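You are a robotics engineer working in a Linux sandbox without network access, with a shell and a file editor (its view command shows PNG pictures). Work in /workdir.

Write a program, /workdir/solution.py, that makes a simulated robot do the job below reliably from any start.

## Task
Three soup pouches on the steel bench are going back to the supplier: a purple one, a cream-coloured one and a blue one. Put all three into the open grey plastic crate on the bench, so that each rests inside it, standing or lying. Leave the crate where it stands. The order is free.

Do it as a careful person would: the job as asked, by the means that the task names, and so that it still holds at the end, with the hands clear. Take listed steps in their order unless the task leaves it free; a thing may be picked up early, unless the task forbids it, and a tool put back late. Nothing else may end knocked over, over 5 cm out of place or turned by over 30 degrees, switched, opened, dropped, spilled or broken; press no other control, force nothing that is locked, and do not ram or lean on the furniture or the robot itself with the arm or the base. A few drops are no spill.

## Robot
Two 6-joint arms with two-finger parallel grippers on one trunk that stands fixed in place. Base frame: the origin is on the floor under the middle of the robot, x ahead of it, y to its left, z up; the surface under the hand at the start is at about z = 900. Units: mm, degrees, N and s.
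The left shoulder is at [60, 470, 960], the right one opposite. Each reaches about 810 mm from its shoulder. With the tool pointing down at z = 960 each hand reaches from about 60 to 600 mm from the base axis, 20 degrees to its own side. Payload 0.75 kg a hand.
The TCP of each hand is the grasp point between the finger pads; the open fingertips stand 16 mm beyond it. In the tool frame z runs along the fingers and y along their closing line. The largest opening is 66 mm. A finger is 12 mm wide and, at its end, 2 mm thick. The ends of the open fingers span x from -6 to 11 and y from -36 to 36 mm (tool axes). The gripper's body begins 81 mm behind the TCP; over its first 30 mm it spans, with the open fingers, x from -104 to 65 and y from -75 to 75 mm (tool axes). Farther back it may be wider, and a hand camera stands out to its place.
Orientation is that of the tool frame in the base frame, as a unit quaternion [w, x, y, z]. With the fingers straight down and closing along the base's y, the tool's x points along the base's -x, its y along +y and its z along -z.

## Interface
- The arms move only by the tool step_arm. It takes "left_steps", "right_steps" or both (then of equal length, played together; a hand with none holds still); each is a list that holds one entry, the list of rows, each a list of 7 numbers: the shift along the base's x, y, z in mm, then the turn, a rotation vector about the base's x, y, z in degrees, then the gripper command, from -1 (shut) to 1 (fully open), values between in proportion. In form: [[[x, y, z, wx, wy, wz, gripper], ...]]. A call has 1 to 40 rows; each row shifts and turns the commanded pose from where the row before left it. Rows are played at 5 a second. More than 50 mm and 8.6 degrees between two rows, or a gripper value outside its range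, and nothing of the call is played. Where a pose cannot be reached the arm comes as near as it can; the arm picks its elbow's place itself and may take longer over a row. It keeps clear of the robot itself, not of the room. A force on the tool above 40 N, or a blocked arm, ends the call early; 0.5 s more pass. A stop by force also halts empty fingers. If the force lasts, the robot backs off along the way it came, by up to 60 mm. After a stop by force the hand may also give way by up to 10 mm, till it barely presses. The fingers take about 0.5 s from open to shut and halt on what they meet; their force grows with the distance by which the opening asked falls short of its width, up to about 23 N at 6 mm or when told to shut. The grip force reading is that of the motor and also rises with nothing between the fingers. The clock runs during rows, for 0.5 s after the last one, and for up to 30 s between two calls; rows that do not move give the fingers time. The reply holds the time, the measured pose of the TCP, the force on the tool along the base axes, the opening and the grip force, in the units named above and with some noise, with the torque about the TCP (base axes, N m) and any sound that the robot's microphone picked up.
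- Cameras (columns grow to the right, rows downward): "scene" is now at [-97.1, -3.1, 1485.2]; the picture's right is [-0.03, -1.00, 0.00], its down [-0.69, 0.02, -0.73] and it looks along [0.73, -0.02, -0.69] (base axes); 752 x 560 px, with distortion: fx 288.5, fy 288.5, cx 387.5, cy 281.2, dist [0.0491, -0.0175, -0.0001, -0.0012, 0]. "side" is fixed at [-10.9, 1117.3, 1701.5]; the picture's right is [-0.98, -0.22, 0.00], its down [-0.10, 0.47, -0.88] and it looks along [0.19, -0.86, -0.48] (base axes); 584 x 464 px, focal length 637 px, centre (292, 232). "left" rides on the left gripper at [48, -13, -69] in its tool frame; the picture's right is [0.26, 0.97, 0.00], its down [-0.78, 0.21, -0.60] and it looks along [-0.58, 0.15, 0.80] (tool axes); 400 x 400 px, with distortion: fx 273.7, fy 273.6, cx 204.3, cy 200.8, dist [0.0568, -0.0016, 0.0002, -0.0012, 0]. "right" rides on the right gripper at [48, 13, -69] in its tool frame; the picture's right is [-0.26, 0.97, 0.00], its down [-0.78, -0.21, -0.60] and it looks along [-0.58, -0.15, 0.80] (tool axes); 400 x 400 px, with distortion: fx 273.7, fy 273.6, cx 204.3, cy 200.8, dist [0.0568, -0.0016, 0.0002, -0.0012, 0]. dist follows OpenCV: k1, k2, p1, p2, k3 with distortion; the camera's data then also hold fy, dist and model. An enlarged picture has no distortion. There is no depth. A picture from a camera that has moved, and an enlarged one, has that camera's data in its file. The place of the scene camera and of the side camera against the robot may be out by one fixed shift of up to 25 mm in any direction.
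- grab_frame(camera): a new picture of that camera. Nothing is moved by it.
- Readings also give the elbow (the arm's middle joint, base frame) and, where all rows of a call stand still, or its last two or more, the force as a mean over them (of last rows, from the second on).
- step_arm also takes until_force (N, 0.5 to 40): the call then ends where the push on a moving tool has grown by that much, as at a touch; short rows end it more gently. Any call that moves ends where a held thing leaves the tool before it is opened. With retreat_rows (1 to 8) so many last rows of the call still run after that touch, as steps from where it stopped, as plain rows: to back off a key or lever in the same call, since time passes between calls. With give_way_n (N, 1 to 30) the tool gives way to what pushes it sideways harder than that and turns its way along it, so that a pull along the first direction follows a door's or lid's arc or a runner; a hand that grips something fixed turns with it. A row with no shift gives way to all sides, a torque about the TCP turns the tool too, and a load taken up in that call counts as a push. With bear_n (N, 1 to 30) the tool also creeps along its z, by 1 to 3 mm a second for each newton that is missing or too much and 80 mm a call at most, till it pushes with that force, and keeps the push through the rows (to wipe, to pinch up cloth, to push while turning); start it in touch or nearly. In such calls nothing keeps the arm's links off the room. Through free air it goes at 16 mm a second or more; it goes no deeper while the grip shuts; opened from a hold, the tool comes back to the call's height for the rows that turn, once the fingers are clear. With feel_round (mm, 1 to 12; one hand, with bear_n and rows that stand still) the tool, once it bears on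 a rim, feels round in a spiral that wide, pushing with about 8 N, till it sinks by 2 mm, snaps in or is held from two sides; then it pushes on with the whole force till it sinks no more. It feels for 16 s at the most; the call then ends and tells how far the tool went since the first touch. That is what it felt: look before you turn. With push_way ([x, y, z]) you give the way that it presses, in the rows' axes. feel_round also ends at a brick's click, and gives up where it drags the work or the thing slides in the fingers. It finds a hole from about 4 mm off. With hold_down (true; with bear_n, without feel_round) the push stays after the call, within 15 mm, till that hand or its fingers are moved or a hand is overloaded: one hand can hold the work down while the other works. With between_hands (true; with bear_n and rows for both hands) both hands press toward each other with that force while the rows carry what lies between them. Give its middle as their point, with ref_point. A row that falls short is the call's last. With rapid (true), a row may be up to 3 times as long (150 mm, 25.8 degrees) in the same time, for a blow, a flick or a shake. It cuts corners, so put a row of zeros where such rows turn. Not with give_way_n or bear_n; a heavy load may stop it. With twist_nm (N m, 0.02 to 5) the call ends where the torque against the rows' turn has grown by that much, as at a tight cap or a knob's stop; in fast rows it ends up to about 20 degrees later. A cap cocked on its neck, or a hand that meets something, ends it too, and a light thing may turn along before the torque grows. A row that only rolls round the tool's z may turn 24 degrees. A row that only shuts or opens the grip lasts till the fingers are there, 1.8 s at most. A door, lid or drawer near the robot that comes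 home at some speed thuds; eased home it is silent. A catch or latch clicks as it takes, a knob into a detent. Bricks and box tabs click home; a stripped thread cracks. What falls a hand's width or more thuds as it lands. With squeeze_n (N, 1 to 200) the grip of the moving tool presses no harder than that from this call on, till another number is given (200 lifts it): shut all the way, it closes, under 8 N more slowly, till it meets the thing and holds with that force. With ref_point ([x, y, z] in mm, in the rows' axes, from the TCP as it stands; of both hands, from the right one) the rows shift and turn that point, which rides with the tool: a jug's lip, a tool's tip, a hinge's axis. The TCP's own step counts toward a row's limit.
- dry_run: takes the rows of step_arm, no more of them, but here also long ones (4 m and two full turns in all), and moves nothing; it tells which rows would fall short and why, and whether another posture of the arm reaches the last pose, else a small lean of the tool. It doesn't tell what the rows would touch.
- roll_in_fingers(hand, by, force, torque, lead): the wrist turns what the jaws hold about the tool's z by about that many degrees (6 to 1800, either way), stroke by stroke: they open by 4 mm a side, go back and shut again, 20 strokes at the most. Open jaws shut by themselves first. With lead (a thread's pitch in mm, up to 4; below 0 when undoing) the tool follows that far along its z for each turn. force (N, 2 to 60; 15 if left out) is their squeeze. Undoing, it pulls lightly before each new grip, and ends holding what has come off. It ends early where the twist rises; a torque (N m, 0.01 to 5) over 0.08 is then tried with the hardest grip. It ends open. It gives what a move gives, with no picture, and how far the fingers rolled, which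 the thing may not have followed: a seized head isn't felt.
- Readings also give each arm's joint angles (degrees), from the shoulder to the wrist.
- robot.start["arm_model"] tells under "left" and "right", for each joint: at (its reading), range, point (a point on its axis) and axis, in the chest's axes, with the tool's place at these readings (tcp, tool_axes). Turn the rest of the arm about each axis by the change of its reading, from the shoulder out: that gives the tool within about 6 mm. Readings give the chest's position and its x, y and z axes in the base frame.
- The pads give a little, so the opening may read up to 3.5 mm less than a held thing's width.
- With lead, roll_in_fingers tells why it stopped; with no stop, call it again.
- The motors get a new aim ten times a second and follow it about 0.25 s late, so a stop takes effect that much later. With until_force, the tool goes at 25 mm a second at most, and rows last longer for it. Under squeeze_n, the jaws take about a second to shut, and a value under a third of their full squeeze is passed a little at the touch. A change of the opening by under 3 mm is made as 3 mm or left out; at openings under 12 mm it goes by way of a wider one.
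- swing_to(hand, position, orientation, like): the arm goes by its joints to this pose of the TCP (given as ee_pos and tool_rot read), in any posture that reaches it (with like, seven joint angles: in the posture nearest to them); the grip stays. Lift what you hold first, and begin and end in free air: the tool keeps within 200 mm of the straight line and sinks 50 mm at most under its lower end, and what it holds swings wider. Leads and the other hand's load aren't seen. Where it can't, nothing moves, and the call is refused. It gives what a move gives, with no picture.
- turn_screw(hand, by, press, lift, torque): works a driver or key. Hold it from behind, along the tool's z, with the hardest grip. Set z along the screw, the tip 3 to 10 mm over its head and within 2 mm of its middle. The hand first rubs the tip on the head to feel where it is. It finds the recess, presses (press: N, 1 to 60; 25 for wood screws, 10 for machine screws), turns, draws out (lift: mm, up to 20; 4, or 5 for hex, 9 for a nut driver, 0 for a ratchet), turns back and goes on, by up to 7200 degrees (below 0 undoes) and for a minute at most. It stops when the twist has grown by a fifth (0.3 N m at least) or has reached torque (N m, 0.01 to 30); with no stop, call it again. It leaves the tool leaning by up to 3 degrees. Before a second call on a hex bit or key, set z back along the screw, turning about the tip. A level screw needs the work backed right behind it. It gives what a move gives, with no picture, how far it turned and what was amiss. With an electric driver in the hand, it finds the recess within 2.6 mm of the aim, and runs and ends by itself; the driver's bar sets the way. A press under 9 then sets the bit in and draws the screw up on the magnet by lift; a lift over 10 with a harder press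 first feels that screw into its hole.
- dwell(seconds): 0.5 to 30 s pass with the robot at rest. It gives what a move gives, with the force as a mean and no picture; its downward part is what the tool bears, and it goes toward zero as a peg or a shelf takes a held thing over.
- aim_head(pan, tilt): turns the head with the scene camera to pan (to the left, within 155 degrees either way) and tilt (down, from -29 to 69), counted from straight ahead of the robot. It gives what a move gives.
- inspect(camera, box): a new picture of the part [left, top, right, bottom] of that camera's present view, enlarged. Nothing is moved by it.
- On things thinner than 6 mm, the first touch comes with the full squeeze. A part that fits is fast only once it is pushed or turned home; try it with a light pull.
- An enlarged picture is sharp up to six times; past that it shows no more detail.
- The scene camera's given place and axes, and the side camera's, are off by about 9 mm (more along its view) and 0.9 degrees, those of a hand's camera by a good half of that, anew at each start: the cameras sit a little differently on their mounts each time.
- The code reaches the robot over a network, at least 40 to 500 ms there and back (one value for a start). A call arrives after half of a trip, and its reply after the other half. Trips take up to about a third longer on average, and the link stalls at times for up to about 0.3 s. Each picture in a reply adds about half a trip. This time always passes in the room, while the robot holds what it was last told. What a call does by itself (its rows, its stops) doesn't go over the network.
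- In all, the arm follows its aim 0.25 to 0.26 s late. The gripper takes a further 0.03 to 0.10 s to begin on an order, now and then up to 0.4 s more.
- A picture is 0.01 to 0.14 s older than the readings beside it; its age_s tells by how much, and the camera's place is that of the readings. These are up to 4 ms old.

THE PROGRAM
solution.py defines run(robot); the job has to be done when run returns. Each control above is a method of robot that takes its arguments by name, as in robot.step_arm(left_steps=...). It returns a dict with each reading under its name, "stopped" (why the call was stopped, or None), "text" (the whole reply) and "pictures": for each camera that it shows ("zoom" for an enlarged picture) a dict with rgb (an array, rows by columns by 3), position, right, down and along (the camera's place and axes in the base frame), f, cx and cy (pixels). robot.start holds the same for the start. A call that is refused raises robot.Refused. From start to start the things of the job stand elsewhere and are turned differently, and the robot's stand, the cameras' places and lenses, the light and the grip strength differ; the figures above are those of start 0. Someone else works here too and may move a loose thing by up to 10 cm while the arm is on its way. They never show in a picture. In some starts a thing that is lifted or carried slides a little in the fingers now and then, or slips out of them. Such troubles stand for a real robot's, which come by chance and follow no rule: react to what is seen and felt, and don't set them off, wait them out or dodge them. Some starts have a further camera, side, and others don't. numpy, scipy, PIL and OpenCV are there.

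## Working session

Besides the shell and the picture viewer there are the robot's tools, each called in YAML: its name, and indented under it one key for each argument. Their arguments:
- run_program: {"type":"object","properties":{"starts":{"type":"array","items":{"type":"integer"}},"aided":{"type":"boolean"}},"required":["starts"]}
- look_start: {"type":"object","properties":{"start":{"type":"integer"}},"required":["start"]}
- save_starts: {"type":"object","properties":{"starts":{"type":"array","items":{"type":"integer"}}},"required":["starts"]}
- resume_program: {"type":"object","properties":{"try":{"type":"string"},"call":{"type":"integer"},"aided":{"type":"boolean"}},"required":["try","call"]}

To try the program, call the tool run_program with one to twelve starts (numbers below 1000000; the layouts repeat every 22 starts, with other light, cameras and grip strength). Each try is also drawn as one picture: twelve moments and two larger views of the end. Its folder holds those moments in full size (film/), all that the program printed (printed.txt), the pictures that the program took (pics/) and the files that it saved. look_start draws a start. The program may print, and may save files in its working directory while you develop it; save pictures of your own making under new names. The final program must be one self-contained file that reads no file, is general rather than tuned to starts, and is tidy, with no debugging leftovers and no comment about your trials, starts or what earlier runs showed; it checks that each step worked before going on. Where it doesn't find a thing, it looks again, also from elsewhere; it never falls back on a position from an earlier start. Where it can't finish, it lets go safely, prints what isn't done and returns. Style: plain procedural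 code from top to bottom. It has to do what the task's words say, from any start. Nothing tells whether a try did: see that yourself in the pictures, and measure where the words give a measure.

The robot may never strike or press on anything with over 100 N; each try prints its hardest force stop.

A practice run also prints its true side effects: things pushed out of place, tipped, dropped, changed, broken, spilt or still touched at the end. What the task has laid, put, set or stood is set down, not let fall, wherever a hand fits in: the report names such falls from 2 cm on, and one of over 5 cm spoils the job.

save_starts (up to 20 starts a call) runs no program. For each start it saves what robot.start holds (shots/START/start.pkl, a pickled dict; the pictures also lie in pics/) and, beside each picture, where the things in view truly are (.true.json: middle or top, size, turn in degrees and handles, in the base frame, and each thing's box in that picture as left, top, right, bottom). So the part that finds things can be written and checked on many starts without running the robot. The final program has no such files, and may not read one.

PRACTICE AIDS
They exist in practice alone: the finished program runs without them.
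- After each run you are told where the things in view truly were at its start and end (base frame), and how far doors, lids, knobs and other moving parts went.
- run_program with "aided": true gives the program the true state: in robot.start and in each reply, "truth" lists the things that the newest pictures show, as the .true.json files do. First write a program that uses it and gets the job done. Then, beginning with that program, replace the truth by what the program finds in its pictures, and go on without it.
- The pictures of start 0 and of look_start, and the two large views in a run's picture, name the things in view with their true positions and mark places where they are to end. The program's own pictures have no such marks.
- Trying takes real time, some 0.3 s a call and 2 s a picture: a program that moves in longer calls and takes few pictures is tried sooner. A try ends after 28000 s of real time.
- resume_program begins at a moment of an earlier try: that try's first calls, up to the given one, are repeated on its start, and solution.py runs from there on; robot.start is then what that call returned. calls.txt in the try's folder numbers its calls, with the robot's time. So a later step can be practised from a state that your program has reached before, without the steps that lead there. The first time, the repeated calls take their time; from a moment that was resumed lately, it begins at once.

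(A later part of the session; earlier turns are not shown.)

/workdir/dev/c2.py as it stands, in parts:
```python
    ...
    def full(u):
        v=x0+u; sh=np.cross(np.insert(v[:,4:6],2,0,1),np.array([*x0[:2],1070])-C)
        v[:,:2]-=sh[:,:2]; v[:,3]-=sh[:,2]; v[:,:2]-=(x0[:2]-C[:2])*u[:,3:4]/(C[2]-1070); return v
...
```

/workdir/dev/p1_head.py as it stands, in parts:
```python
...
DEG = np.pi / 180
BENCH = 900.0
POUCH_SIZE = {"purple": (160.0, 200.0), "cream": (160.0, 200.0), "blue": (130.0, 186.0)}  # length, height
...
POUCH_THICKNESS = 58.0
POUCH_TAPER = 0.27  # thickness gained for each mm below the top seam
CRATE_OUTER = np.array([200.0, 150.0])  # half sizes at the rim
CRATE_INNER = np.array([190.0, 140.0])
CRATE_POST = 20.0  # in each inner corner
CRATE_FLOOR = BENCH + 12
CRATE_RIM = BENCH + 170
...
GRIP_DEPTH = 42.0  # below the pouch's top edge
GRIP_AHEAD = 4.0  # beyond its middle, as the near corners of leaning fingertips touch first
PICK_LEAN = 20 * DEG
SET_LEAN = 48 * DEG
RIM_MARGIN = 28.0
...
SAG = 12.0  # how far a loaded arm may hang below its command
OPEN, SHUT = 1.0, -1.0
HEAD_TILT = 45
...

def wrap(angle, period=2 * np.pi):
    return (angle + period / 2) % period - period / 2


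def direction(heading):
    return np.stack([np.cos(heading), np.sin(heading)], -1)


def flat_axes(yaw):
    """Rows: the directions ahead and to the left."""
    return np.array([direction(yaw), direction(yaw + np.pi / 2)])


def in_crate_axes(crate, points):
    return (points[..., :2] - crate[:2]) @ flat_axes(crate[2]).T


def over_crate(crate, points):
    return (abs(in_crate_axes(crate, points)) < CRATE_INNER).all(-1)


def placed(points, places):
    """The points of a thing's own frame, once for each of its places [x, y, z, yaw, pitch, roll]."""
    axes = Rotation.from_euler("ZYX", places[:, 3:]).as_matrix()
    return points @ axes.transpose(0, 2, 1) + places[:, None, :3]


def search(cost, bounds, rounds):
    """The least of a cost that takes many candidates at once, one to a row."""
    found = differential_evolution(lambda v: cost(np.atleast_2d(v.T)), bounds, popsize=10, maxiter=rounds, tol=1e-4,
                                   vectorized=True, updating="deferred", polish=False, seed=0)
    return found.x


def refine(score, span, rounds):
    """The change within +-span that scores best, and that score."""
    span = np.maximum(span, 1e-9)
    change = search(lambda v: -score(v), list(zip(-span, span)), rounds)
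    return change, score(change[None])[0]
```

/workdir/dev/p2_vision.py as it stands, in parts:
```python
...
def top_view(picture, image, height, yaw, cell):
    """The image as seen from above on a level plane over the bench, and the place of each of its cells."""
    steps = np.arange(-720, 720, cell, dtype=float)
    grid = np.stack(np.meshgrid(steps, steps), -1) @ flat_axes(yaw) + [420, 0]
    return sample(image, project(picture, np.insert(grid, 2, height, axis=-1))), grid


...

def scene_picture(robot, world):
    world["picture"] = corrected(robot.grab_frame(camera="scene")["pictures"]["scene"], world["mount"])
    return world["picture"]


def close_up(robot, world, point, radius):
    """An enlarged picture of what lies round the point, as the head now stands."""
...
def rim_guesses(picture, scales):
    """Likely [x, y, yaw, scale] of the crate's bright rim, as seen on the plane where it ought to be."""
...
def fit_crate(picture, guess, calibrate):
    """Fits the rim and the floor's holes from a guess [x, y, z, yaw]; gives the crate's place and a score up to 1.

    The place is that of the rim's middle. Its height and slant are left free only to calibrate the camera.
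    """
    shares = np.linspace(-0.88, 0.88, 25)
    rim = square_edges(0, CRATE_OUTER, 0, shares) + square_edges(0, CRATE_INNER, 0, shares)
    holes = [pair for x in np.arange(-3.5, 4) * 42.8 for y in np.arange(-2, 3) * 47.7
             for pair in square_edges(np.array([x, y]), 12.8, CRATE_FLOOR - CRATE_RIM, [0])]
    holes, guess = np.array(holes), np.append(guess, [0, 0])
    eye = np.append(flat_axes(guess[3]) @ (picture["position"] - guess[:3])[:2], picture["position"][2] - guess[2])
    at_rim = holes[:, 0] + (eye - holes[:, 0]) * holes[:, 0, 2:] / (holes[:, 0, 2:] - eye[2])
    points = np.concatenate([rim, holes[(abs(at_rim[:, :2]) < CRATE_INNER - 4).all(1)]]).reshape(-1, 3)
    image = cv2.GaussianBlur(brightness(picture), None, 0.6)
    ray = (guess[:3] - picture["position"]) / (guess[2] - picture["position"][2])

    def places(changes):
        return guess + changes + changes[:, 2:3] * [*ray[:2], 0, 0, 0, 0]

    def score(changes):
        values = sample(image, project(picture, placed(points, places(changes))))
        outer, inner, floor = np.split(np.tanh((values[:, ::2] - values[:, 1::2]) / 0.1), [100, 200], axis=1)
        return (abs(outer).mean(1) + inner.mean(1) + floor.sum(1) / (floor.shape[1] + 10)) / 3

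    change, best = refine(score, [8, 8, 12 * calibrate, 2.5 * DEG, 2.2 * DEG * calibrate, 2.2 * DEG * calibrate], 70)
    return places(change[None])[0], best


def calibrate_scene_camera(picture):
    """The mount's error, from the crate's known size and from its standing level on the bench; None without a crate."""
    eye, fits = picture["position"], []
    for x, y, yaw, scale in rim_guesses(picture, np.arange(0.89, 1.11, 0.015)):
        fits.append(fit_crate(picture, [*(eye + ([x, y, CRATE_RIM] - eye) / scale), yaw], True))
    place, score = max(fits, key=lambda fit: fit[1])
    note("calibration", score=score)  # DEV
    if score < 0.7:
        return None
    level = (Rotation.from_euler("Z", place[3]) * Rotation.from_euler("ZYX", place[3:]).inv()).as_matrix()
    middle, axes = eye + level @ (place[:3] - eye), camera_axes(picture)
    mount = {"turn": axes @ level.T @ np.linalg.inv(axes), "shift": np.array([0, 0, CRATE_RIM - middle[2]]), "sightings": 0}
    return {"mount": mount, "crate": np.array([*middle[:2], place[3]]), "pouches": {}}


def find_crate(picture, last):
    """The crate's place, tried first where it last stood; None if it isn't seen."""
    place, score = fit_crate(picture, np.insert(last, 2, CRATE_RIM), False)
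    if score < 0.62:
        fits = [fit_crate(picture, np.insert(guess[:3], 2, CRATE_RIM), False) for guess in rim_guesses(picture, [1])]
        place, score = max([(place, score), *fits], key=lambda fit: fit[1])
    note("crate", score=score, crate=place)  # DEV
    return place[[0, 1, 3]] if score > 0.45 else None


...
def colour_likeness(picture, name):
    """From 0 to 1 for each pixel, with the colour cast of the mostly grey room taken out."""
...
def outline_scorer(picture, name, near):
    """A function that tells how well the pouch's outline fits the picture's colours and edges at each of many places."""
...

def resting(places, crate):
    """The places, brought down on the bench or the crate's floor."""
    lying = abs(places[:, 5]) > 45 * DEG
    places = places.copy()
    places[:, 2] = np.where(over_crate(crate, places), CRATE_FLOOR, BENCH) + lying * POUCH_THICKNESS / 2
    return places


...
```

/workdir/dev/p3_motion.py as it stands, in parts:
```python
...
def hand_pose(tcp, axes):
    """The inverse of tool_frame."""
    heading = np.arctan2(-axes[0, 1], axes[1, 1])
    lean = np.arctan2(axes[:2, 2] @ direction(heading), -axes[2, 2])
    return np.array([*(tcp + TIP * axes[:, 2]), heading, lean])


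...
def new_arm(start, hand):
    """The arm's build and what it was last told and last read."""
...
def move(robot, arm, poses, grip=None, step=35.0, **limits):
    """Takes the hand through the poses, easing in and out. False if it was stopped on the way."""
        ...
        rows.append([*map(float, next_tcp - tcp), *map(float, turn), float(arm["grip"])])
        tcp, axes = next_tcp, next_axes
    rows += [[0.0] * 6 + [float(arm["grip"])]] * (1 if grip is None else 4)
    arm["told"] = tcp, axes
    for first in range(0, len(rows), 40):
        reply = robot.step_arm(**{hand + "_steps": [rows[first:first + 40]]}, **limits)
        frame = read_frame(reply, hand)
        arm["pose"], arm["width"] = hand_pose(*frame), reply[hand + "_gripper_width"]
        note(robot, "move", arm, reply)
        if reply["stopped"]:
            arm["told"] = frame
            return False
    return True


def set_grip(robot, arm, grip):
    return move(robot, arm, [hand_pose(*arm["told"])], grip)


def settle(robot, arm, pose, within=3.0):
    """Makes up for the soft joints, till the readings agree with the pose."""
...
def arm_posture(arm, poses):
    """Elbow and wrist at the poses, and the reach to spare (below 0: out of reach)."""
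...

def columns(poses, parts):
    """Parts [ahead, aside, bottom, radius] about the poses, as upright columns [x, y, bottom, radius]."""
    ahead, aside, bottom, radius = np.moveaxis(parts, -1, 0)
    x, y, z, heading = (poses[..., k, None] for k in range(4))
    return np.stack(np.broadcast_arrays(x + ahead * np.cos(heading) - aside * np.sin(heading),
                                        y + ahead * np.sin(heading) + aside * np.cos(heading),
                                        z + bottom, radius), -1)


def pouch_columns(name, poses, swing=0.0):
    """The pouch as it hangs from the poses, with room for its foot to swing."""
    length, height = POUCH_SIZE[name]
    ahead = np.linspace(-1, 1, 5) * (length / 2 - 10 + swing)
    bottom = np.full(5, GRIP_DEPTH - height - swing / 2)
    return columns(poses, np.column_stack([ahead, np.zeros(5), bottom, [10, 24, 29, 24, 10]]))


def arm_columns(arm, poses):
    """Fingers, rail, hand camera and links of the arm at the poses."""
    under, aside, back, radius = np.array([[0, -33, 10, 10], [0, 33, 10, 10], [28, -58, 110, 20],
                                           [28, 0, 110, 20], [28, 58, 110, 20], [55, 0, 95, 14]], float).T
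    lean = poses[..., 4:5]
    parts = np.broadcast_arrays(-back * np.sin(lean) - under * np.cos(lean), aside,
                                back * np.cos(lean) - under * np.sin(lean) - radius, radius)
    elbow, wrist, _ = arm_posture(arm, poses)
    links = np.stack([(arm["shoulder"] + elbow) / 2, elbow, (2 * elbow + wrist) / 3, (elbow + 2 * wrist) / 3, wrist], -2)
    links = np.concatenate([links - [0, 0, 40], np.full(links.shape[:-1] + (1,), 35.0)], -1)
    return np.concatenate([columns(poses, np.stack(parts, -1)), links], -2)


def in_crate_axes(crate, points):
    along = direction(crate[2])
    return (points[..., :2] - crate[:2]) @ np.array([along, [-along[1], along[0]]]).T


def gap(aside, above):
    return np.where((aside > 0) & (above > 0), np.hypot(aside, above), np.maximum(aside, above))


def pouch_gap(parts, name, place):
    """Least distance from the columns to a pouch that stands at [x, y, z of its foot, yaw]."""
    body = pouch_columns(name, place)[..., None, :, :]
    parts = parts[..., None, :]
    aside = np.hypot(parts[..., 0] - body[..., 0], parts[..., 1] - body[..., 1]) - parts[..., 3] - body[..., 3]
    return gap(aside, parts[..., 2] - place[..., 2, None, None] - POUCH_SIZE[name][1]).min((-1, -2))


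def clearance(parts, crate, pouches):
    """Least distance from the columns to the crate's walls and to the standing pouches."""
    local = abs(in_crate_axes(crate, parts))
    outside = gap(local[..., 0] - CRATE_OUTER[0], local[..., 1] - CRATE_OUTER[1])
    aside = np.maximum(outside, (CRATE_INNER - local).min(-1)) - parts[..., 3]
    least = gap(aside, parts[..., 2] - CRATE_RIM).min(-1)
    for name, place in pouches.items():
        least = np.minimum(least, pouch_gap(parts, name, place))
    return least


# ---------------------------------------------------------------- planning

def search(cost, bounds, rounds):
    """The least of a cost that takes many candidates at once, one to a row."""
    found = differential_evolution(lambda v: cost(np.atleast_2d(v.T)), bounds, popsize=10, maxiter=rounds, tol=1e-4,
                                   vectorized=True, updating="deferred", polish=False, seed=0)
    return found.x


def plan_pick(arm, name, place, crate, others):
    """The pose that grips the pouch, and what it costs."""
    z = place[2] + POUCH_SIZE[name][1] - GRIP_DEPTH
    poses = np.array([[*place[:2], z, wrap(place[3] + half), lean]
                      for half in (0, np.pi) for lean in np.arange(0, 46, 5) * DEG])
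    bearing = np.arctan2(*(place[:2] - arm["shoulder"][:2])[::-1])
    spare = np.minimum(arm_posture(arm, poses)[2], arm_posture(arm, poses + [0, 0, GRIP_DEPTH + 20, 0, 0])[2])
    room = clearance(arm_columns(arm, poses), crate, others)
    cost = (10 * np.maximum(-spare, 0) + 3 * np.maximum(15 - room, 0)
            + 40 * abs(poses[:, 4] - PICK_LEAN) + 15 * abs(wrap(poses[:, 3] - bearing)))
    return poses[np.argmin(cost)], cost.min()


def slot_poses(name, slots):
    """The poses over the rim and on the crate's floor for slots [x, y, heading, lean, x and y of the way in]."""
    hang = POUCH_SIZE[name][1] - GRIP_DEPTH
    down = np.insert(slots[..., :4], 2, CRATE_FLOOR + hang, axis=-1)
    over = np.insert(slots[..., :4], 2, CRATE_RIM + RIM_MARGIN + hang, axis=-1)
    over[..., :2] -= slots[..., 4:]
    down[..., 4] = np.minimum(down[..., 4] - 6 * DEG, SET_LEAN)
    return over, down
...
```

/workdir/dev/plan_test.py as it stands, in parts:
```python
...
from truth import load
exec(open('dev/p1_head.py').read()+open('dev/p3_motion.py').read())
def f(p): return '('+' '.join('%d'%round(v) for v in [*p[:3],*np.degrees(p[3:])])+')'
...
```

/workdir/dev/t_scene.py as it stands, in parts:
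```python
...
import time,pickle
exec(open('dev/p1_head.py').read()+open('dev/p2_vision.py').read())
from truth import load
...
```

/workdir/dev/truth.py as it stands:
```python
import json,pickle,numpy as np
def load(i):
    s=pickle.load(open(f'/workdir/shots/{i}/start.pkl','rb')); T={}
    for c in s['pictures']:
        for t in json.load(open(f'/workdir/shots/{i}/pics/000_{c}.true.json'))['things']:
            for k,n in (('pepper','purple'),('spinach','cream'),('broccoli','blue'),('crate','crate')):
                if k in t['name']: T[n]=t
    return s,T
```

```bash
cd /workdir && python3 - <<'E'
import re
v=open('dev/p2_vision.py').read()
v=v.replace('''    """Fits the rim and the floor's holes from a guess [x, y, z, yaw]; gives the crate's place and a score up to 1.

    The place is that of the rim's middle. Its height and slant are left free only to calibrate the camera.
    """''','''    """Fits the rim and the floor's holes; gives [x, y, z, yaw, pitch, roll] of the rim's middle and a score up to 1.

    The height and the slant are left free only to calibrate the camera.
    """''')
v=v.replace("    holes, guess = np.array(holes), np.append(guess, [0, 0])\n","    holes, guess = np.array(holes), np.array(guess)\n")
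v=v.replace('''        fits.append(fit_crate(picture, [*(eye + ([x, y, CRATE_RIM] - eye) / scale), yaw], True))
    place, score = max(fits, key=lambda fit: fit[1])
''','''        fits.append(fit_crate(picture, [*(eye + ([x, y, CRATE_RIM] - eye) / scale), yaw, 0, 0], True))
    for _ in range(2):
        fits.append(fit_crate(picture, best_of(fits)[0], True))
    place, score = best_of(fits)
''')
v=v.replace('''    place, score = fit_crate(picture, np.insert(last, 2, CRATE_RIM), False)
    if score < 0.62:
        fits = [fit_crate(picture, np.insert(guess[:3], 2, CRATE_RIM), False) for guess in rim_guesses(picture, [1])]
        place, score = max([(place, score), *fits], key=lambda fit: fit[1])
''','''    fits = [fit_crate(picture, [*last[:2], CRATE_RIM, last[2], 0, 0], False)]
    if fits[0][1] < 0.62:
        fits += [fit_crate(picture, [x, y, CRATE_RIM, yaw, 0, 0], False) for x, y, yaw, _ in rim_guesses(picture, [1])]
    place, score = best_of(fits)
''')
i=v.index('def resting(')
v=v[:i]+'''def is_lying(places):
    return abs(places[..., 5]) > 45 * DEG


def pouch_middle(name, place):
    return placed(np.array([[0, 0, POUCH_SIZE[name][1] / 2]]), place[None])[0, 0]


def resting(places, crate):
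    """The places, brought down on the bench or the crate's floor."""
    places = places.copy()
    places[:, 2] = np.where(over_crate(crate, places), CRATE_FLOOR, BENCH) + is_lying(places) * POUCH_THICKNESS / 2
    return places


def fit_resting_pouch(score, crate, guess, reach, turn):
    change, best = refine(lambda v: score(resting(guess + v, crate)), [reach, reach, 0, turn, 0, 0], 50)
    return resting(guess + change[None], crate)[0], best


def check_pouch(robot, world, name, guess):
    """The resting pouch's place near the guess, from an enlarged picture, and its score."""
    picture = close_up(robot, world, pouch_middle(name, guess), 170)
    fit = fit_resting_pouch(outline_scorer(picture, name, guess), world["crate"], guess, 25, 15 * DEG)
    note("check", name=name, pic=picture, guess=guess, place=fit[0], score=fit[1])  # DEV
    return fit


def search_pouch(world, name):
    """The likeliest place of the pouch, standing or lying, tried at the largest patches of its colour; or None."""
    picture, crate = world["picture"], world["crate"]
    likeness = np.pad(colour_likeness(picture, name)[1:-1, 1:-1], 1)
    view, grid = top_view(picture, likeness, BENCH + 70, 0, 6)
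    view = cv2.GaussianBlur(view * (abs(grid[..., 0] - 420) < 330), None, 6)
    peaks = np.argwhere((view == cv2.dilate(view, np.ones((17, 17)))) & (view > 0.03))
    fits = []
    for peak in sorted(map(tuple, peaks), key=lambda peak: -view[peak])[:3]:
        score = outline_scorer(picture, name, np.append(grid[peak], BENCH))
        guesses = [[*grid[peak], BENCH, yaw, 0, 0] for yaw in np.arange(0, 180, 60) * DEG]
        guesses += [[*(grid[peak] + 70 * direction(yaw + np.pi / 2)), BENCH, yaw, 0, 95 * DEG]
                    for yaw in np.arange(0, 360, 60) * DEG]
        fits += [fit_resting_pouch(score, crate, np.array(guess), 100, 35 * DEG) for guess in guesses]
    return best_of(fits)[0] if fits else None


def fit_pouch_by_hand(picture, name, place, tips, spread):
    """How the pouch differs from the place, with its pitch and roll taken as turns about the fingertips; and a score."""
    score = outline_scorer(picture, name, place)

    def likely(changes):
        places = place + changes
        slant = Rotation.from_euler("ZYX", places[:, 3:]) * Rotation.from_euler("Z", -places[:, 3:4])
        places[:, :3] = tips + slant.apply(places[:, :3] - tips)
        return score(places) - 0.01 * ((changes / spread) ** 2).sum(1)

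    return refine(likely, 3 * np.array(spread), 150)

'''
open('dev/p2_vision.py','w').write(v)
h=open('dev/p1_head.py').read()
h+='''
def best_of(fits):
    return max(fits, key=lambda fit: fit[1])

'''
h=h.replace("POUCH_TAPER = 0.27","POUCH_TAPER = 0.25")
open('dev/p1_head.py','w').write(h)

m=open('dev/old_p3.py').read()
m=m.replace('''def wrap(angle, period=2 * np.pi):
    return (angle + period / 2) % period - period / 2


def direction(heading):
    return np.stack([np.cos(heading), np.sin(heading)], -1)


''','')
m=m.replace('''        note(robot, "move", arm, reply)\n''','''        note("move", arm=arm, reply=reply)  # DEV\n''')
a=m.index('def in_crate_axes'); b=m.index('def gap(')
m=m[:a]+m[b:]
a=m.index('def columns('); b=m.index('def arm_columns')
m=m[:a]+'''def columns(poses, parts):
    """Parts [ahead, aside, up, radius] about the poses, as upright columns [x, y, z, radius].

    What an arm moves is taken to reach upward from z, and what rests on the bench downward from it.
    """
    ahead, aside, up, radius = np.moveaxis(parts, -1, 0)
    x, y, z, heading = (poses[..., k, None] for k in range(4))
    return np.stack(np.broadcast_arrays(x + ahead * np.cos(heading) - aside * np.sin(heading),
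                                        y + ahead * np.sin(heading) + aside * np.cos(heading),
                                        z + up, radius), -1)


def pouch_columns(name, poses, up, swing=0.0):
    """An upright pouch at the poses, with room for its foot to swing."""
    ahead = np.linspace(-1, 1, 5) * (POUCH_SIZE[name][0] / 2 - 10 + swing)
    return columns(poses, np.column_stack([ahead, np.zeros(5), np.full(5, up), [10, 24, 29, 24, 10]]))


def resting_columns(name, place):
    length, height = POUCH_SIZE[name]
    if not is_lying(place):
        return pouch_columns(name, place, height)
    return columns(place, np.array([[ahead, -aside, POUCH_THICKNESS / 2, 22] for aside in np.linspace(18, height - 18, 5)
                                    for ahead in np.linspace(-1, 1, 4) * (length / 2 - 18)]))


def obstacles(world, but):
    return {name: resting_columns(name, place) for name, place in world["pouches"].items() if name != but}


def hang(name):
    """How far a pouch's foot is below the fingertips."""
    return POUCH_SIZE[name][1] - GRIP_DEPTH


'''+m[b:]
a=m.index('def pouch_gap(')
m=m[:a]+'''def clearance(parts, crate, pouches):
    """Least distance from the moving columns to the crate's walls and to the columns of resting pouches."""
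    local = abs(in_crate_axes(crate, parts))
    outside, inside = local - CRATE_OUTER, CRATE_INNER - local
    inside = np.minimum(inside.min(-1), (inside.sum(-1) - 2 * CRATE_POST) / np.sqrt(2))
    aside = np.maximum(gap(outside[..., 0], outside[..., 1]), inside) - parts[..., 3]
    least = gap(aside, parts[..., 2] - CRATE_RIM).min(-1)
    for body in pouches.values():
        x, y, above, _ = np.moveaxis(parts[..., None, :] - body[..., None, :, :], -1, 0)
        aside = np.hypot(x, y) - parts[..., None, 3] - body[..., None, :, 3]
        least = np.minimum(least, gap(aside, above).min((-1, -2)))
    return least


# ---------------------------------------------------------------- planning

def bearing_of(arm, point):
    return np.arctan2(*(point[:2] - arm["shoulder"][:2])[::-1])


def plan_pick(arm, name, place, world):
    """The pose that grips the standing pouch; None if it is out of reach."""
    poses = np.array([[*(place[:2] + GRIP_AHEAD * direction(heading)), BENCH + hang(name), heading, lean]
                      for heading in wrap(place[3] + np.array([0, np.pi])) for lean in np.arange(0, 46, 5) * DEG])
    spare = np.minimum(arm_posture(arm, poses)[2], arm_posture(arm, poses + [0, 0, GRIP_DEPTH + 20, 0, 0])[2])
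    room = clearance(arm_columns(arm, poses), world["crate"], obstacles(world, name))
    best = np.argmin(10 * np.maximum(-spare, 0) + 3 * np.maximum(15 - room, 0)
                     + 40 * abs(poses[:, 4] - PICK_LEAN) + 15 * abs(wrap(poses[:, 3] - bearing_of(arm, place))))
    return poses[best] if spare[best] > -25 else None


def plan_looks(arm, name, place, pick, world):
    """Poses from which the hand's camera sees the pouch at a slant, as edge-on its colour pales; best first."""
    turn, lean = (grid.ravel() * DEG for grid in np.meshgrid([-85, -70, -55, -42, 42, 55, 70, 85], [0, 8, 16, 24, 32]))
    height, out = BENCH + 240, direction(pick[3] + turn)
    eye_up, eye_back = 83 * np.cos(lean) - 48 * np.sin(lean), 83 * np.sin(lean) + 48 * np.cos(lean)
    distance = (height + eye_up - BENCH - 110) * np.tan(lean + 28 * DEG)
    poses = np.column_stack([place[:2] - (distance - eye_back)[:, None] * out, np.full(len(out), height), pick[3] + turn, lean])
    eyes = np.column_stack([place[:2] - distance[:, None] * out, height + eye_up, np.zeros(len(out))])
    others = obstacles(world, name)
    cost = (10 * np.maximum(-arm_posture(arm, poses)[2], 0) + 40 * lean + 15 * abs(turn)
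            + 3 * np.maximum(20 - clearance(arm_columns(arm, poses), world["crate"], others), 0))
    for target in pouch_columns(name, place, 20) * [1, 1, 1, 0]:
        rays = target + np.linspace(0.1, 0.8, 12)[:, None] * (eyes[:, None] - target)
        cost += 8 * (clearance(rays, world["crate"], others) < 0)
    sides = [np.flatnonzero(side)[cost[side].argmin()] for side in (turn < 0, turn > 0)]
    return [poses[k] for k in sorted(sides, key=lambda k: cost[k]) if cost[k] < cost.min() + 100]


def slot_poses(name, slots):
    """The poses over the rim and on the crate's floor for slots [x, y, heading, lean, x and y of the way in]."""
    down = np.insert(slots[..., :4], 2, CRATE_FLOOR + hang(name), axis=-1)
    over = np.insert(slots[..., :4], 2, CRATE_RIM + RIM_MARGIN + hang(name), axis=-1)
    over[..., :2] -= slots[..., 4:]
    down[..., 4] = np.minimum(down[..., 4] - 6 * DEG, SET_LEAN)
    return over, down


def plan_slots(jobs, world):
    """Shares out the crate among the jobs (arm, name), in their order; gives the first one's poses and its room."""
    crate, resting_now = world["crate"], obstacles(world, None)

    def judge(candidates):
        pouches, rooms, effort = dict(resting_now), [], 0
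        for k, (arm, name) in enumerate(jobs):
            slot = candidates[:, 6 * k:6 * k + 6]
            pouches.pop(name)
            over, down = slot_poses(name, slot)
            for pose in (over, down):
                body = pouch_columns(name, pose, 0, swing=8)
                body[..., 2] = CRATE_FLOOR
                inside = (CRATE_INNER - abs(in_crate_axes(crate, body))).min(-1) - body[..., 3]
                rooms.append(np.minimum(inside.min(-1), clearance(body, crate, pouches)))
                effort += 5 * np.maximum(-arm_posture(arm, pose)[2], 0)
            rooms.append(clearance(arm_columns(arm, down), crate, pouches) + 25)
            effort += 25 * np.maximum(slot[:, 3] - 58 * DEG, 0) + 4 * abs(slot[:, 3] - 50 * DEG)
            effort += 0.04 * np.hypot(slot[:, 4], slot[:, 5])
            pouches[name] = pouch_columns(name, down, GRIP_DEPTH)
        rooms = np.array(rooms)
        return effort + 8 * np.log(np.exp(-np.minimum(rooms, 60) / 8).sum(0)), rooms[:2].min(0)

    bounds = []
    for arm, _ in jobs:
        bearing = bearing_of(arm, crate)
        bounds += [(crate[0] - 170, crate[0] + 170), (crate[1] - 170, crate[1] + 170),
                   (bearing - 50 * DEG, bearing + 50 * DEG), (36 * DEG, 76 * DEG), (-100, 100), (-100, 100)]
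    best = search(lambda v: judge(v)[0], bounds, 400)
    return *slot_poses(jobs[0][1], best[:6]), judge(best[None])[1][0]


def plan_carry(arm, name, start, goal, world):
    """Two poses and the goal: a way from the start that keeps the pouch and the arm clear and within reach."""
    goal = np.array([*goal[:3], start[3] + wrap(goal[3] - start[3]), goal[4]])
    share, others = np.linspace(0, 1, 9)[1:, None], obstacles(world, name)

    def cost(candidates):
        first, second = candidates[:, None, :5], candidates[:, None, 5:]
        way = np.concatenate([start + share * (first - start), first + share * (second - first),
                              second + share * (goal - second)], 1)
        parts = np.concatenate([pouch_columns(name, way, -hang(name)), arm_columns(arm, way)], -2)
        crowding = np.maximum(40 - clearance(parts, world["crate"], others), 0) ** 2 / 40
        legs = np.diff(way, axis=1, prepend=np.broadcast_to(start, (len(way), 1, 5)))
        lengths = np.linalg.norm(legs * [1, 1, 1, 80, 120], axis=-1)
        backing = np.maximum(min(start[0], goal[0]) - way[..., 0], 0)
        return ((lengths * (1 + crowding / 2 + backing / 40)).sum(1) + 8 * crowding.max(1)
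                + 30 * np.maximum(-arm_posture(arm, way)[2], 0).max(1))

    low = np.minimum(start, goal) - [120, 80, 0, 50 * DEG, 0]
    high = np.maximum(start, goal) + [20, 80, 55, 50 * DEG, 1 * DEG]
    best = search(cost, list(zip(low, high)) * 2, 120)
    return [best[:5], best[5:], goal]

'''
open('dev/p3_motion.py','w').write(m)
E
cat > dev/p4_main.py <<'E'

# ---------------------------------------------------------------- the steps of the job

def upward(pose, by):
    return pose + [0, 0, by, 0, 0]


def told(arm):
    return hand_pose(*arm["told"])


def holding(arm):
    return arm["grip"] == SHUT and arm["width"] > 1.5


def slid(arm):
    """How far the pouch has slid down in the fingers, by its thickness between them."""
    return max(arm["first width"] - arm["width"], 0) / POUCH_TAPER


def park(robot, arm):
    """Takes the open hand up and aside, out of the scene camera's way."""
    side = np.sign(arm["shoulder"][1])
    for _ in range(3):
        up = told(arm)
        up[2], up[4] = max(up[2], BENCH + 290), max(up[4], 15 * DEG)
        aside = np.array([*(arm["shoulder"][:2] + [170, 130 * side]), BENCH + 320, side * 35 * DEG, 20 * DEG])
        if move(robot, arm, [up, aside], step=45):
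            return


def first_look(robot):
    """What is known of the world once the crate has been found; None if it isn't."""
    for pan, tilt in ((0, HEAD_TILT), (20, HEAD_TILT + 8), (-20, HEAD_TILT - 8)):
        robot.aim_head(pan=pan, tilt=tilt)
        world = calibrate_scene_camera(robot.grab_frame(camera="scene")["pictures"]["scene"])
        if world:
            return {**world, "pan": pan, "tilt": tilt, "set down": set()}
    return None


def turn_head(robot, world, pan):
    if (pan, HEAD_TILT) != (world["pan"], world["tilt"]):
        robot.aim_head(pan=pan, tilt=HEAD_TILT)
        world.update(pan=pan, tilt=HEAD_TILT)
    return scene_picture(robot, world)


def in_crate(world, name):
    return name in world["pouches"] and over_crate(world["crate"], pouch_middle(name, world["pouches"][name]))


def locate_pouch(robot, world, name, last):
    """The pouch's place in the present view, tried first where it last was; None if it isn't seen."""
    fits = [] if last is None else [check_pouch(robot, world, name, last)]
    if not fits or fits[0][1] < 0.7:
        guess = search_pouch(world, name)
        fits += [] if guess is None else [check_pouch(robot, world, name, guess)]
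    if name in world["set down"]:  # partly hidden by the crate's wall: only a much better fit elsewhere counts
        return best_of([fits[0], *[(place, score - 0.2) for place, score in fits[1:]]])[0]
    return best_of(fits)[0] if fits and best_of(fits)[1] > 0.5 else None


def survey(robot, world):
    """Finds the crate and the pouches anew, turning the head for what is missing. False without the crate."""
    last, crate, world["pouches"] = world["pouches"], None, {}
    for pan in (0, 25, -25):
        picture = turn_head(robot, world, pan)
        note("survey", pic=picture)  # DEV
        if crate is None:
            crate = find_crate(picture, world["crate"])
            if crate is None:
                continue
            world["crate"] = crate
        for name in POUCH_SIZE.keys() - world["pouches"].keys():
            place = locate_pouch(robot, world, name, last.get(name))
            if place is not None:
                world["pouches"][name] = place
        if len(world["pouches"]) == len(POUCH_SIZE):
            break
    note("world", world=world)  # DEV
    return crate is not None


def sight_pouch(robot, world, arm, name):
    """The pouch's place as the hand's camera sees it; None if it isn't where the scene camera saw it.

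    The difference between the two also tells how far the scene camera is out, which is then made up for.
    """
    place = world["pouches"][name]
    for look in plan_looks(arm, name, place, plan_pick(arm, name, place, world), world):
        if not move(robot, arm, [look], OPEN, step=45):
            return None
        picture = robot.grab_frame(camera=arm["hand"])["pictures"][arm["hand"]]
        change, score = fit_pouch_by_hand(picture, name, place, arm["pose"][:3], [14, 14, 6, 4 * DEG, 3 * DEG, 3 * DEG])
        note("look", name=name, arm=arm, pic=picture, guess=place, change=change, score=score)  # DEV
        if score > 0.55:
            world["mount"]["sightings"] += 1
            shift = change[:2] / (world["mount"]["sightings"] + 0.5)
            sighted = place + change * [1, 1, 0, 1, 0, 0]
            for known in (world["mount"]["shift"], world["crate"], *world["pouches"].values()):
                known[:2] += shift
            return sighted
    return None


def crate_stayed(world):
    """Looks for the crate in the newest picture; False if it now stands elsewhere."""
    last, crate = world["crate"], find_crate(world["picture"], world["crate"])
    if crate is None or np.linalg.norm(crate[:2] - last[:2]) + 200 * abs(wrap(crate[2] - last[2], np.pi)) < 10:
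        return True
    world["crate"] = crate
    return False


def grip_pouch(robot, world, arm, name, pick):
    """Lowers the fingers over the seam and shuts them, if nothing was moved meanwhile. True if they hold it well."""
    above = upward(pick, GRIP_DEPTH + 18)
    if not (move(robot, arm, [above]) and settle(robot, arm, above)):
        return False
    turn_head(robot, world, 0)
    if not crate_stayed(world):
        return False
    last = world["pouches"][name]
    place, score = check_pouch(robot, world, name, last)
    moved = np.linalg.norm(place[:2] - last[:2]) + 80 * abs(place[3] - last[3])
    note("pre", name=name, arm=arm, moved=moved, score=score)  # DEV
    if moved > 15 or score < 0.4:
        return False
    if not (move(robot, arm, [told(arm) + pick - above], step=20) and settle(robot, arm, pick, within=5)):
        return False
    set_grip(robot, arm, SHUT)
    arm["first width"] = arm["width"]
    note("shut", name=name, arm=arm)  # DEV
    return 8 < arm["width"] < 24


def lower_till_borne(robot, arm, floor):
    """Lowers the hand in short steps till it follows no more, at about the height given or on something higher."""
    halts = 0
    for _ in range(16):
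        before = arm["pose"][2]
        free = move(robot, arm, [upward(told(arm), -8)], step=12)
        halts = halts + 1 if before - arm["pose"][2] < 3 or not free else 0
        note("step", arm=arm, went=before - arm["pose"][2], floor=floor)  # DEV
        if not holding(arm) or halts >= (1 if arm["pose"][2] < floor + 15 else 3) or arm["pose"][2] < floor - 25:
            return


def let_go(robot, arm):
    """Eases the push, opens the fingers by a little and then further, and draws them up off the pouch."""
    if holding(arm):
        move(robot, arm, [upward(told(arm), 5)])
    if arm["grip"] == SHUT:
        set_grip(robot, arm, min((arm["width"] + 10) / 33 - 1, OPEN))
        set_grip(robot, arm, max(arm["grip"], 0.3))
    up = upward(told(arm), 85)
    up[:2] -= 35 * np.sin(up[4]) * direction(up[3])
    up[2] = min(up[2], max(told(arm)[2], BENCH + 280))
    while arm_posture(arm, up)[2] < 0 and up[4] < 66 * DEG:
        up[4] += 2 * DEG
    move(robot, arm, [up], step=20)
    move(robot, arm, [up], OPEN)


def made_up(arm, pose):
    """The command that gets the pouch where the pose would have it, for all the sag of the arm and its own slide."""
    pose = upward(pose, slid(arm))
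    spare = arm_posture(arm, pose)[2]
    pose[4] += min(max(-spare, 0), slid(arm)) / 150
    return upward(pose, SAG)


def carry(robot, arm, way):
    """Carries the pouch through the poses. False if it slipped out or the way is barred."""
    for pose in way:
        for extra in (0, 1, 2):
            arrived = move(robot, arm, [made_up(arm, pose) + extra * np.array([0, 0, 6, 0, 4 * DEG])], step=32)
            note("way", arm=arm)  # DEV
            if arrived or not holding(arm):
                break
        if not (arrived and holding(arm)):
            return False
        arm["way back"].insert(0, pose)
    return True


def put_back(robot, arm, pick):
    """Stands a pouch that is still held where it was taken from, and lets go."""
    if holding(arm):
        carry(robot, arm, list(arm["way back"]))
    if holding(arm):
        lower_till_borne(robot, arm, pick[2] + slid(arm))


def set_in_crate(robot, world, arm, name, over, down):
    """Sees where the pouch really hangs, and lowers it into its slot. True once the crate bears it."""
    tips = arm["pose"][:3]
    place = np.array([*(tips[:2] - GRIP_AHEAD * direction(over[3])), tips[2] - hang(name) - slid(arm), arm["pose"][3], 0, 0])
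    picture = close_up(robot, world, place[:3] + [0, 0, 100], 170)
    change, score = fit_pouch_by_hand(picture, name, place, tips, [9, 9, 7, 3 * DEG, 9 * DEG, 2 * DEG])
    note("held", name=name, arm=arm, pic=picture, guess=place, change=change, score=score)  # DEV
    error = np.append(change[:3], [0, 0]) if score > 0.4 else np.zeros(5)
    over, down = over - error * [1, 1, 0, 0, 0], down - error
    if not (settle(robot, arm, upward(over, slid(arm)), within=5) and holding(arm)):
        return False
    entry = over + (down - over) * [0.3, 0.3, 0.35, 0, 0.35]
    for pose in (entry, upward(down, 35)):
        goal = made_up(arm, pose)
        arrived = move(robot, arm, [goal], step=22)
        note("descend", name=name, arm=arm)  # DEV
        if not (arrived and holding(arm)) or arm["pose"][2] > goal[2] + 20:
            return False
    lower_till_borne(robot, arm, down[2] + slid(arm))
    note("touch", name=name, arm=arm)  # DEV
    if not holding(arm) or arm["pose"][2] > down[2] + slid(arm) + POUCH_THICKNESS + 10:
        return False
    foot = arm["pose"][:2] + error[:2] - GRIP_AHEAD * direction(down[3])
    world["pouches"][name] = np.array([*foot, CRATE_FLOOR, down[3], 0, 0])
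    world["set down"].add(name)
    return True


def transfer(robot, world, jobs):
    """One try at the first job. It ends with the pouch borne by the crate or the bench, or out of the fingers."""
    arm, name = jobs[0]
    place = sight_pouch(robot, world, arm, name)
    pick = None if place is None else plan_pick(arm, name, place, world)
    if pick is None:
        return
    lifted = upward(pick, 25)
    over, down, room = plan_slots(jobs, world)
    way = plan_carry(arm, name, lifted, over, world)
    note("plan", name=name, pick=pick, over=over, down=down, room=room)  # DEV
    if not grip_pouch(robot, world, arm, name, pick):
        return
    arm["way back"] = [lifted]
    rose = move(robot, arm, [upward(lifted, SAG)], step=15)
    note("lift", name=name, arm=arm)  # DEV
    if not (rose and holding(arm)) or slid(arm) > 10:
        arm["way back"] = []
        put_back(robot, arm, pick)
        return
    for _ in range(3):
        if not carry(robot, arm, way):
            break
        note("over", pic=scene_picture(robot, world))  # DEV
        scene_picture(robot, world)
        if not crate_stayed(world):
            start, (over, down, room) = over, plan_slots(jobs, world)
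            way = plan_carry(arm, name, start, over, world)
        elif set_in_crate(robot, world, arm, name, over, down):
            return
        else:
            way = [over]
        if not holding(arm):
            return
    put_back(robot, arm, pick)


def open_jobs(arms, world, tries):
    """(arm, name) for the pouches that stand on the bench within reach, each arm's nearest first."""
    jobs = []
    for name, place in world["pouches"].items():
        arm = min(arms, key=lambda arm: np.linalg.norm(place[:2] - arm["shoulder"][:2]))
        if not (in_crate(world, name) or is_lying(place) or tries[name] >= 6 or plan_pick(arm, name, place, world) is None):
            jobs.append((arm["hand"], np.linalg.norm(place[:2] - arm["shoulder"][:2]), arm, name))
    return [job[2:] for job in sorted(jobs, key=lambda job: job[:2])]


def run(robot):
    arms = [new_arm(robot.start, hand) for hand in ("left", "right")]
    for arm in arms:
        park(robot, arm)
    world = first_look(robot)
    tries = dict.fromkeys(POUCH_SIZE, 0)
    while world and survey(robot, world):
        jobs = open_jobs(arms, world, tries)
        if not jobs:
            left = [name for name in POUCH_SIZE if not in_crate(world, name)]
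            print("Not done: not in the crate:", ", ".join(left)) if left else print("All three pouches are in the crate.")
            return
        arm, name = jobs[0]
        tries[name] += 1
        transfer(robot, world, jobs)
        let_go(robot, arm)
        note("gone", name=name, arm=arm)  # DEV
        park(robot, arm)
    print("Not done: the crate can't be found.")
E
cat > dev/hooks.py <<'E'


# ---- dev hooks
import pickle, copy
LOG = []; LAST = {}; ST = {"t": 0, "F": 0, "name": None}
KEYS = (("pepper", "purple"), ("spinach", "cream"), ("broccoli", "blue"), ("crate", "crate"))
def _upd(reply):
    ST["t"] = reply.get("time", ST["t"])
    for t in reply.get("truth") or []:
        for k, n in KEYS:
            if k in t["name"]: LAST[n] = t
class _Spy:
    def __init__(s, r): s.r = r; s.start = r.start; s.Refused = r.Refused; _upd(r.start)
    def __getattr__(s, k):
        def call(**kw):
            reply = getattr(s.r, k)(**kw); _upd(reply); return reply
        return call
def _f(p, n=3): return '(' + ' '.join('%d' % round(v) for v in [*p[:n], *np.degrees(p[n:])]) + ')'
def _err(name, place):
    if name not in LAST: return ""
    t = LAST[name]; return " err" + _f([*(pouch_middle(name, place) - t["centre"]), wrap(place[3] - t["yaw"] * DEG, np.pi)]) + " tilt%d" % t["tilt"]
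def _rel(arm):
    p = arm["pose"]; s = "%s w%.1f F%.0f" % (_f(p), arm["width"], ST["F"])
    if ST["name"] in LAST:
        t = LAST[ST["name"]]; d = np.array(t["centre"]) - p[:3]; a = flat_axes(p[3]) @ d[:2]
        s += " | ahead %.0f aside %.0f down %.0f dyaw %.0f tilt %d foot %d" % (*a, -d[2], wrap(t["yaw"] - p[3] / DEG, 180), t["tilt"], t["foot_top_z"][0])
    return s
def note(tag, **k):
    if tag == "move":
        ST["F"] = np.linalg.norm(k["reply"][k["arm"]["hand"] + "_force"])
        if k["reply"]["stopped"]: print("      STOP", k["reply"]["stopped"][:100])
        return
    if tag in ("look", "plan"): ST["name"] = k["name"]
    e = {kk: copy.deepcopy(v) for kk, v in k.items() if kk not in ("world",)}
    if "world" in k: e["world"] = copy.deepcopy({a: b for a, b in k["world"].items() if a != "picture"})
    LOG.append({**e, "tag": tag, "truth": dict(LAST), "t": ST["t"]})
    s = "t%-4.0f %-7s %s " % (ST["t"], tag, k.get("name", ""))
    if "score" in k: s += "s%.2f " % k["score"]
    if tag in ("survey", "over"): return
    if tag == "crate" and "crate" in LAST: s += "err" + _f([*(k["crate"][:2] - LAST["crate"]["centre"][:2]), wrap(k["crate"][3] - LAST["crate"]["yaw"] * DEG, np.pi)], 2)
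    elif tag == "crate": s += _f(k["crate"][:4])
    if tag == "check": s += _f(k["place"][[0, 1, 2, 3, 5]]) + _err(k["name"], k["place"])
    if tag == "world": s += " ".join(n + _f(p[[0, 1, 2, 3, 5]]) for n, p in k["world"]["pouches"].items()) + " shift" + _f(k["world"]["mount"]["shift"])
    if tag == "look": s += _f(k["arm"]["pose"]) + " change" + _f(k["change"]) + _err(k["name"], k["guess"] + k["change"] * [1, 1, 1, 1, 0, 0])
    elif tag == "held": s += "change" + _f(k["change"]) + " " + _rel(k["arm"])
    elif tag == "plan": s += _f(k["pick"]) + _f(k["over"]) + _f(k["down"]) + " room %.0f" % k["room"]
    elif tag == "pre": s += "moved %.0f" % k["moved"]
    elif tag == "step": s += "went %.1f above %.0f" % (k["went"], k["arm"]["pose"][2] - k["floor"]) + (" foot %d" % LAST[ST["name"]]["foot_top_z"][0] if ST["name"] in LAST else "")
    elif "arm" in k: s += _rel(k["arm"])
    print(s)
_run = run
def run(robot):
    try: _run(_Spy(robot))
    finally: pickle.dump(LOG, open("log.pkl", "wb"))
E
cat > dev/build.sh <<'E'
#!/bin/bash
cd /workdir
if [ "$1" = final ]; then cat dev/p1_head.py dev/p2_vision.py dev/p3_motion.py dev/p4_main.py | grep -v '# DEV$' | cat -s > /tmp/s.py; python3 - <<'P'
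import re
s=''.join(open(f'/workdir/dev/{n}.py').read() for n in('p1_head','p2_vision','p3_motion','p4_main'))
s=''.join(l for l in s.splitlines(True) if not l.rstrip().endswith('# DEV'))
s=re.sub(r'\n{2,}(# -----)',r'\n\n\n\1',s); s=re.sub(r'\n{4,}','\n\n\n',s)
open('/workdir/solution.py','w').write(s)
P
else cat dev/p1_head.py dev/p2_vision.py dev/p3_motion.py dev/p4_main.py dev/hooks.py > solution.py; fi
python3 -c "import ast;ast.parse(open('/workdir/solution.py').read())" && (python3 -m pyflakes solution.py 2>/dev/null; wc -l solution.py)
E
chmod +x dev/build.sh; sed -i 's/        note("over", pic=scene_picture(robot, world))  # DEV\n//' dev/p4_main.py; python3 - <<'E'
p='/workdir/dev/p4_main.py'; s=open(p).read()
s=s.replace('''        note("over", pic=scene_picture(robot, world))  # DEV
        scene_picture(robot, world)
''','''        scene_picture(robot, world)
        note("over", pic=world["picture"])  # DEV
''')
open(p,'w').write(s)
E
dev/build.sh; cat > dev/t_plan.py <<'E'
import sys; sys.path.insert(0,'dev'); sys.path.insert(0,'.')
from solution import *
from solution import _f
from truth import load
import time
for i in map(int,sys.argv[1:]):
    s,T=load(i); arms=[new_arm(s,h) for h in('left','right')]
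    w={'crate':np.array([*T['crate']['centre'][:2],T['crate']['yaw']*DEG]),'pouches':{n:np.array([*T[n]['centre'][:2],900,T[n]['yaw']*DEG,0,0]) for n in POUCH_SIZE}}
    out=[]; t0=time.time()
    while True:
        jobs=open_jobs(arms,w,dict.fromkeys(POUCH_SIZE,0))
        if not jobs: break
        arm,n=jobs[0]; pick=plan_pick(arm,n,w['pouches'][n],w); L=plan_looks(arm,n,w['pouches'][n],pick,w)
        over,down,room=plan_slots(jobs,w); way=plan_carry(arm,n,upward(pick,25),over,w)
        W=np.concatenate([np.linspace(a,b,12) for a,b in zip([upward(pick,25)]+way[:2],way)])
        c=clearance(np.concatenate([pouch_columns(n,W,-hang(n)),arm_columns(arm,W)],-2),w['crate'],obstacles(w,n)).min()
        out.append('%s look %s pickL%d overL%d room %.0f way %.0f'%(n[0],[(round(wrap(l[3]-pick[3])/DEG),round(l[4]/DEG),round(arm_posture(arm,l)[2])) for l in L],pick[4]/DEG+.5,over[4]/DEG,room,c))
        w['pouches'][n]=np.array([*down[:2],912,down[3],0,0])
    print(i,' | '.join(out),'%.0fs'%(time.time()-t0),flush=True)
E
export OMP_NUM_THREADS=1; python3 dev/t_plan.py $(seq 0 10) > dev/o1.txt & python3 dev/t_plan.py $(seq 11 21) > dev/o2.txt; wait; cat dev/o1.txt dev/o2.txt
```

```text
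960 solution.py
0 b look [(-42, 0, 56), (42, 0, 62)] pickL20 overL57 room 41 way 39 | p look [(-42, 0, 65), (42, 0, 62)] pickL20 overL60 room 39 way 39 | c look [(-42, 0, 66), (42, 0, 64)] pickL20 overL58 room 52 way 38 17s
1 b look [(-42, 0, 33), (42, 0, 17)] pickL20 overL60 room 52 way 39 | p look [(-42, 0, 32)] pickL20 overL67 room 49 way 37 | c look [(-42, 0, 45), (42, 0, 64)] pickL20 overL46 room 54 way 39 16s
2 b look [(42, 0, 54), (-42, 0, -4)] pickL20 overL58 room 52 way 29 | p look [(-42, 0, 47), (42, 0, 15)] pickL20 overL61 room 47 way 39 | c look [(-42, 0, 63), (42, 0, 10)] pickL20 overL55 room 52 way 39 17s
3 p look [(-42, 0, 51), (42, 0, -5)] pickL20 overL70 room 33 way 35 | b look [(42, 0, 31)] pickL20 overL69 room 39 way 34 | c look [(-42, 0, 65), (42, 0, 12)] pickL20 overL60 room 46 way 39 18s
4 b look [(-42, 0, 65), (42, 0, 61)] pickL20 overL68 room 36 way 38 | p look [(-42, 8, 19)] pickL20 overL75 room 29 way 29 | c look [(-42, 0, 65), (42, 0, 66)] pickL20 overL46 room 55 way 38 15s
5 b look [(-42, 0, 66), (42, 0, 37)] pickL20 overL61 room 45 way 38 | p look [(-42, 0, 21)] pickL20 overL62 room 43 way 38 | c look [(42, 0, 20), (-42, 8, 4)] pickL20 overL60 room 44 way 39 17s
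6 b look [(-42, 0, 50), (42, 0, 63)] pickL20 overL65 room 38 way 38 | p look [(-42, 0, 37), (42, 0, 37)] pickL20 overL75 room 3 way 3 | c look [(-42, 0, 23), (42, 0, 65)] pickL20 overL58 room 45 way 39 15s
7 p look [(-42, 0, 66), (42, 0, 52)] pickL20 overL57 room 43 way 39 | b look [(-42, 0, 50), (42, 0, 36)] pickL20 overL55 room 43 way 37 | c look [(-42, 0, 66), (42, 0, 27)] pickL20 overL58 room 51 way 39 16s
8 b look [(-42, 0, 4), (42, 0, 61)] pickL20 overL59 room 34 way 39 | p look [(-42, 0, 28), (42, 8, -9)] pickL20 overL68 room 38 way 38 | c look [(42, 16, 32), (-42, 24, 7)] pickL25 overL70 room 46 way 38 17s
9 b look [(-42, 0, 28), (42, 0, 66)] pickL20 overL61 room 38 way 37 | p look [(-42, 0, 19), (42, 8, 7)] pickL20 overL71 room 39 way 39 | c look [(-42, 0, 43), (42, 0, 65)] pickL20 overL50 room 45 way 39 17s
10 b look [(-42, 0, 21), (42, 0, 61)] pickL20 overL57 room 53 way 39 | p look [(-42, 0, 37), (42, 0, -9)] pickL20 overL58 room 50 way 35 | c look [(-42, 0, 64), (42, 0, 59)] pickL20 overL46 room 52 way 39 15s
11 p look [(42, 0, 40)] pickL20 overL74 room 36 way 39 | b look [(-42, 0, 0), (42, 8, 3)] pickL20 overL65 room 35 way 36 | c look [(-42, 0, 41)] pickL20 overL58 room 34 way 29 17s
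12 b look [(-42, 0, 66), (42, 0, 60)] pickL20 overL58 room 50 way 38 | p look [(-42, 8, 24), (42, 16, 14)] pickL20 overL61 room 49 way 39 | c look [(42, 0, 49), (-42, 0, -9)] pickL20 overL52 room 46 way 39 18s
13 b look [(-42, 0, 50), (42, 0, 66)] pickL20 overL64 room 46 way 31 | p look [(-42, 0, 27)] pickL20 overL74 room 45 way 17 | c look [(42, 0, 49), (-42, 0, -7)] pickL20 overL50 room 51 way 39 15s
14 b look [(-42, 0, 19), (42, 0, 63)] pickL20 overL61 room 38 way 39 | p look [(42, 0, 28)] pickL20 overL75 room 38 way 38 | c look [(-42, 0, 34), (42, 0, 66)] pickL20 overL57 room 39 way 39 16s
15 b look [(-42, 0, 36)] pickL20 overL57 room 41 way 31 | p look [(-42, 0, 31), (42, 0, 6)] pickL20 overL70 room 41 way 38 | c look [(-42, 0, 66), (42, 0, 26)] pickL20 overL57 room 43 way 39 17s
16 b look [(-42, 0, 66), (42, 0, 20)] pickL20 overL49 room 52 way 38 | p look [(-42, 0, 49), (42, 0, -6)] pickL20 overL60 room 53 way 39 | c look [(-42, 0, 65), (42, 0, 59)] pickL20 overL46 room 53 way 38 15s
17 b look [(-42, 0, 66), (42, 0, 30)] pickL20 overL62 room 38 way 38 | p look [(-42, 0, 27), (42, 16, 1)] pickL20 overL75 room 35 way 37 | c look [(-42, 0, 37), (42, 0, 66)] pickL20 overL61 room 40 way 39 17s
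18 b look [(-42, 0, 65), (42, 0, 23)] pickL20 overL58 room 42 way 40 | p look [(42, 0, 39)] pickL20 overL68 room 37 way 33 | c look [(-42, 0, 66), (42, 0, 60)] pickL20 overL46 room 45 way 38 16s
19 b look [(-42, 0, 66), (42, 0, 65)] pickL20 overL50 room 41 way 35 | p look [(55, 0, 5)] pickL40 overL58 room 44 way 38 | c look [(-42, 0, 65), (42, 0, 19)] pickL20 overL71 room 37 way 39 15s
20 p look [(-42, 0, 53), (42, 0, 64)] pickL20 overL62 room 42 way 38 | b look [(42, 0, 4)] pickL20 overL57 room 46 way 35 | c look [(-42, 0, 65), (42, 0, 35)] pickL20 overL58 room 40 way 39 16s
21 p look [(-42, 0, 55), (42, 0, 46)] pickL20 overL57 room 45 way 39 | b look [(-42, 0, 29), (42, 0, 45)] pickL20 overL65 room 52 way 37 | c look [(42, 0, 29), (-42, 8, 6)] pickL20 overL51 room 52 way 17 15s
```

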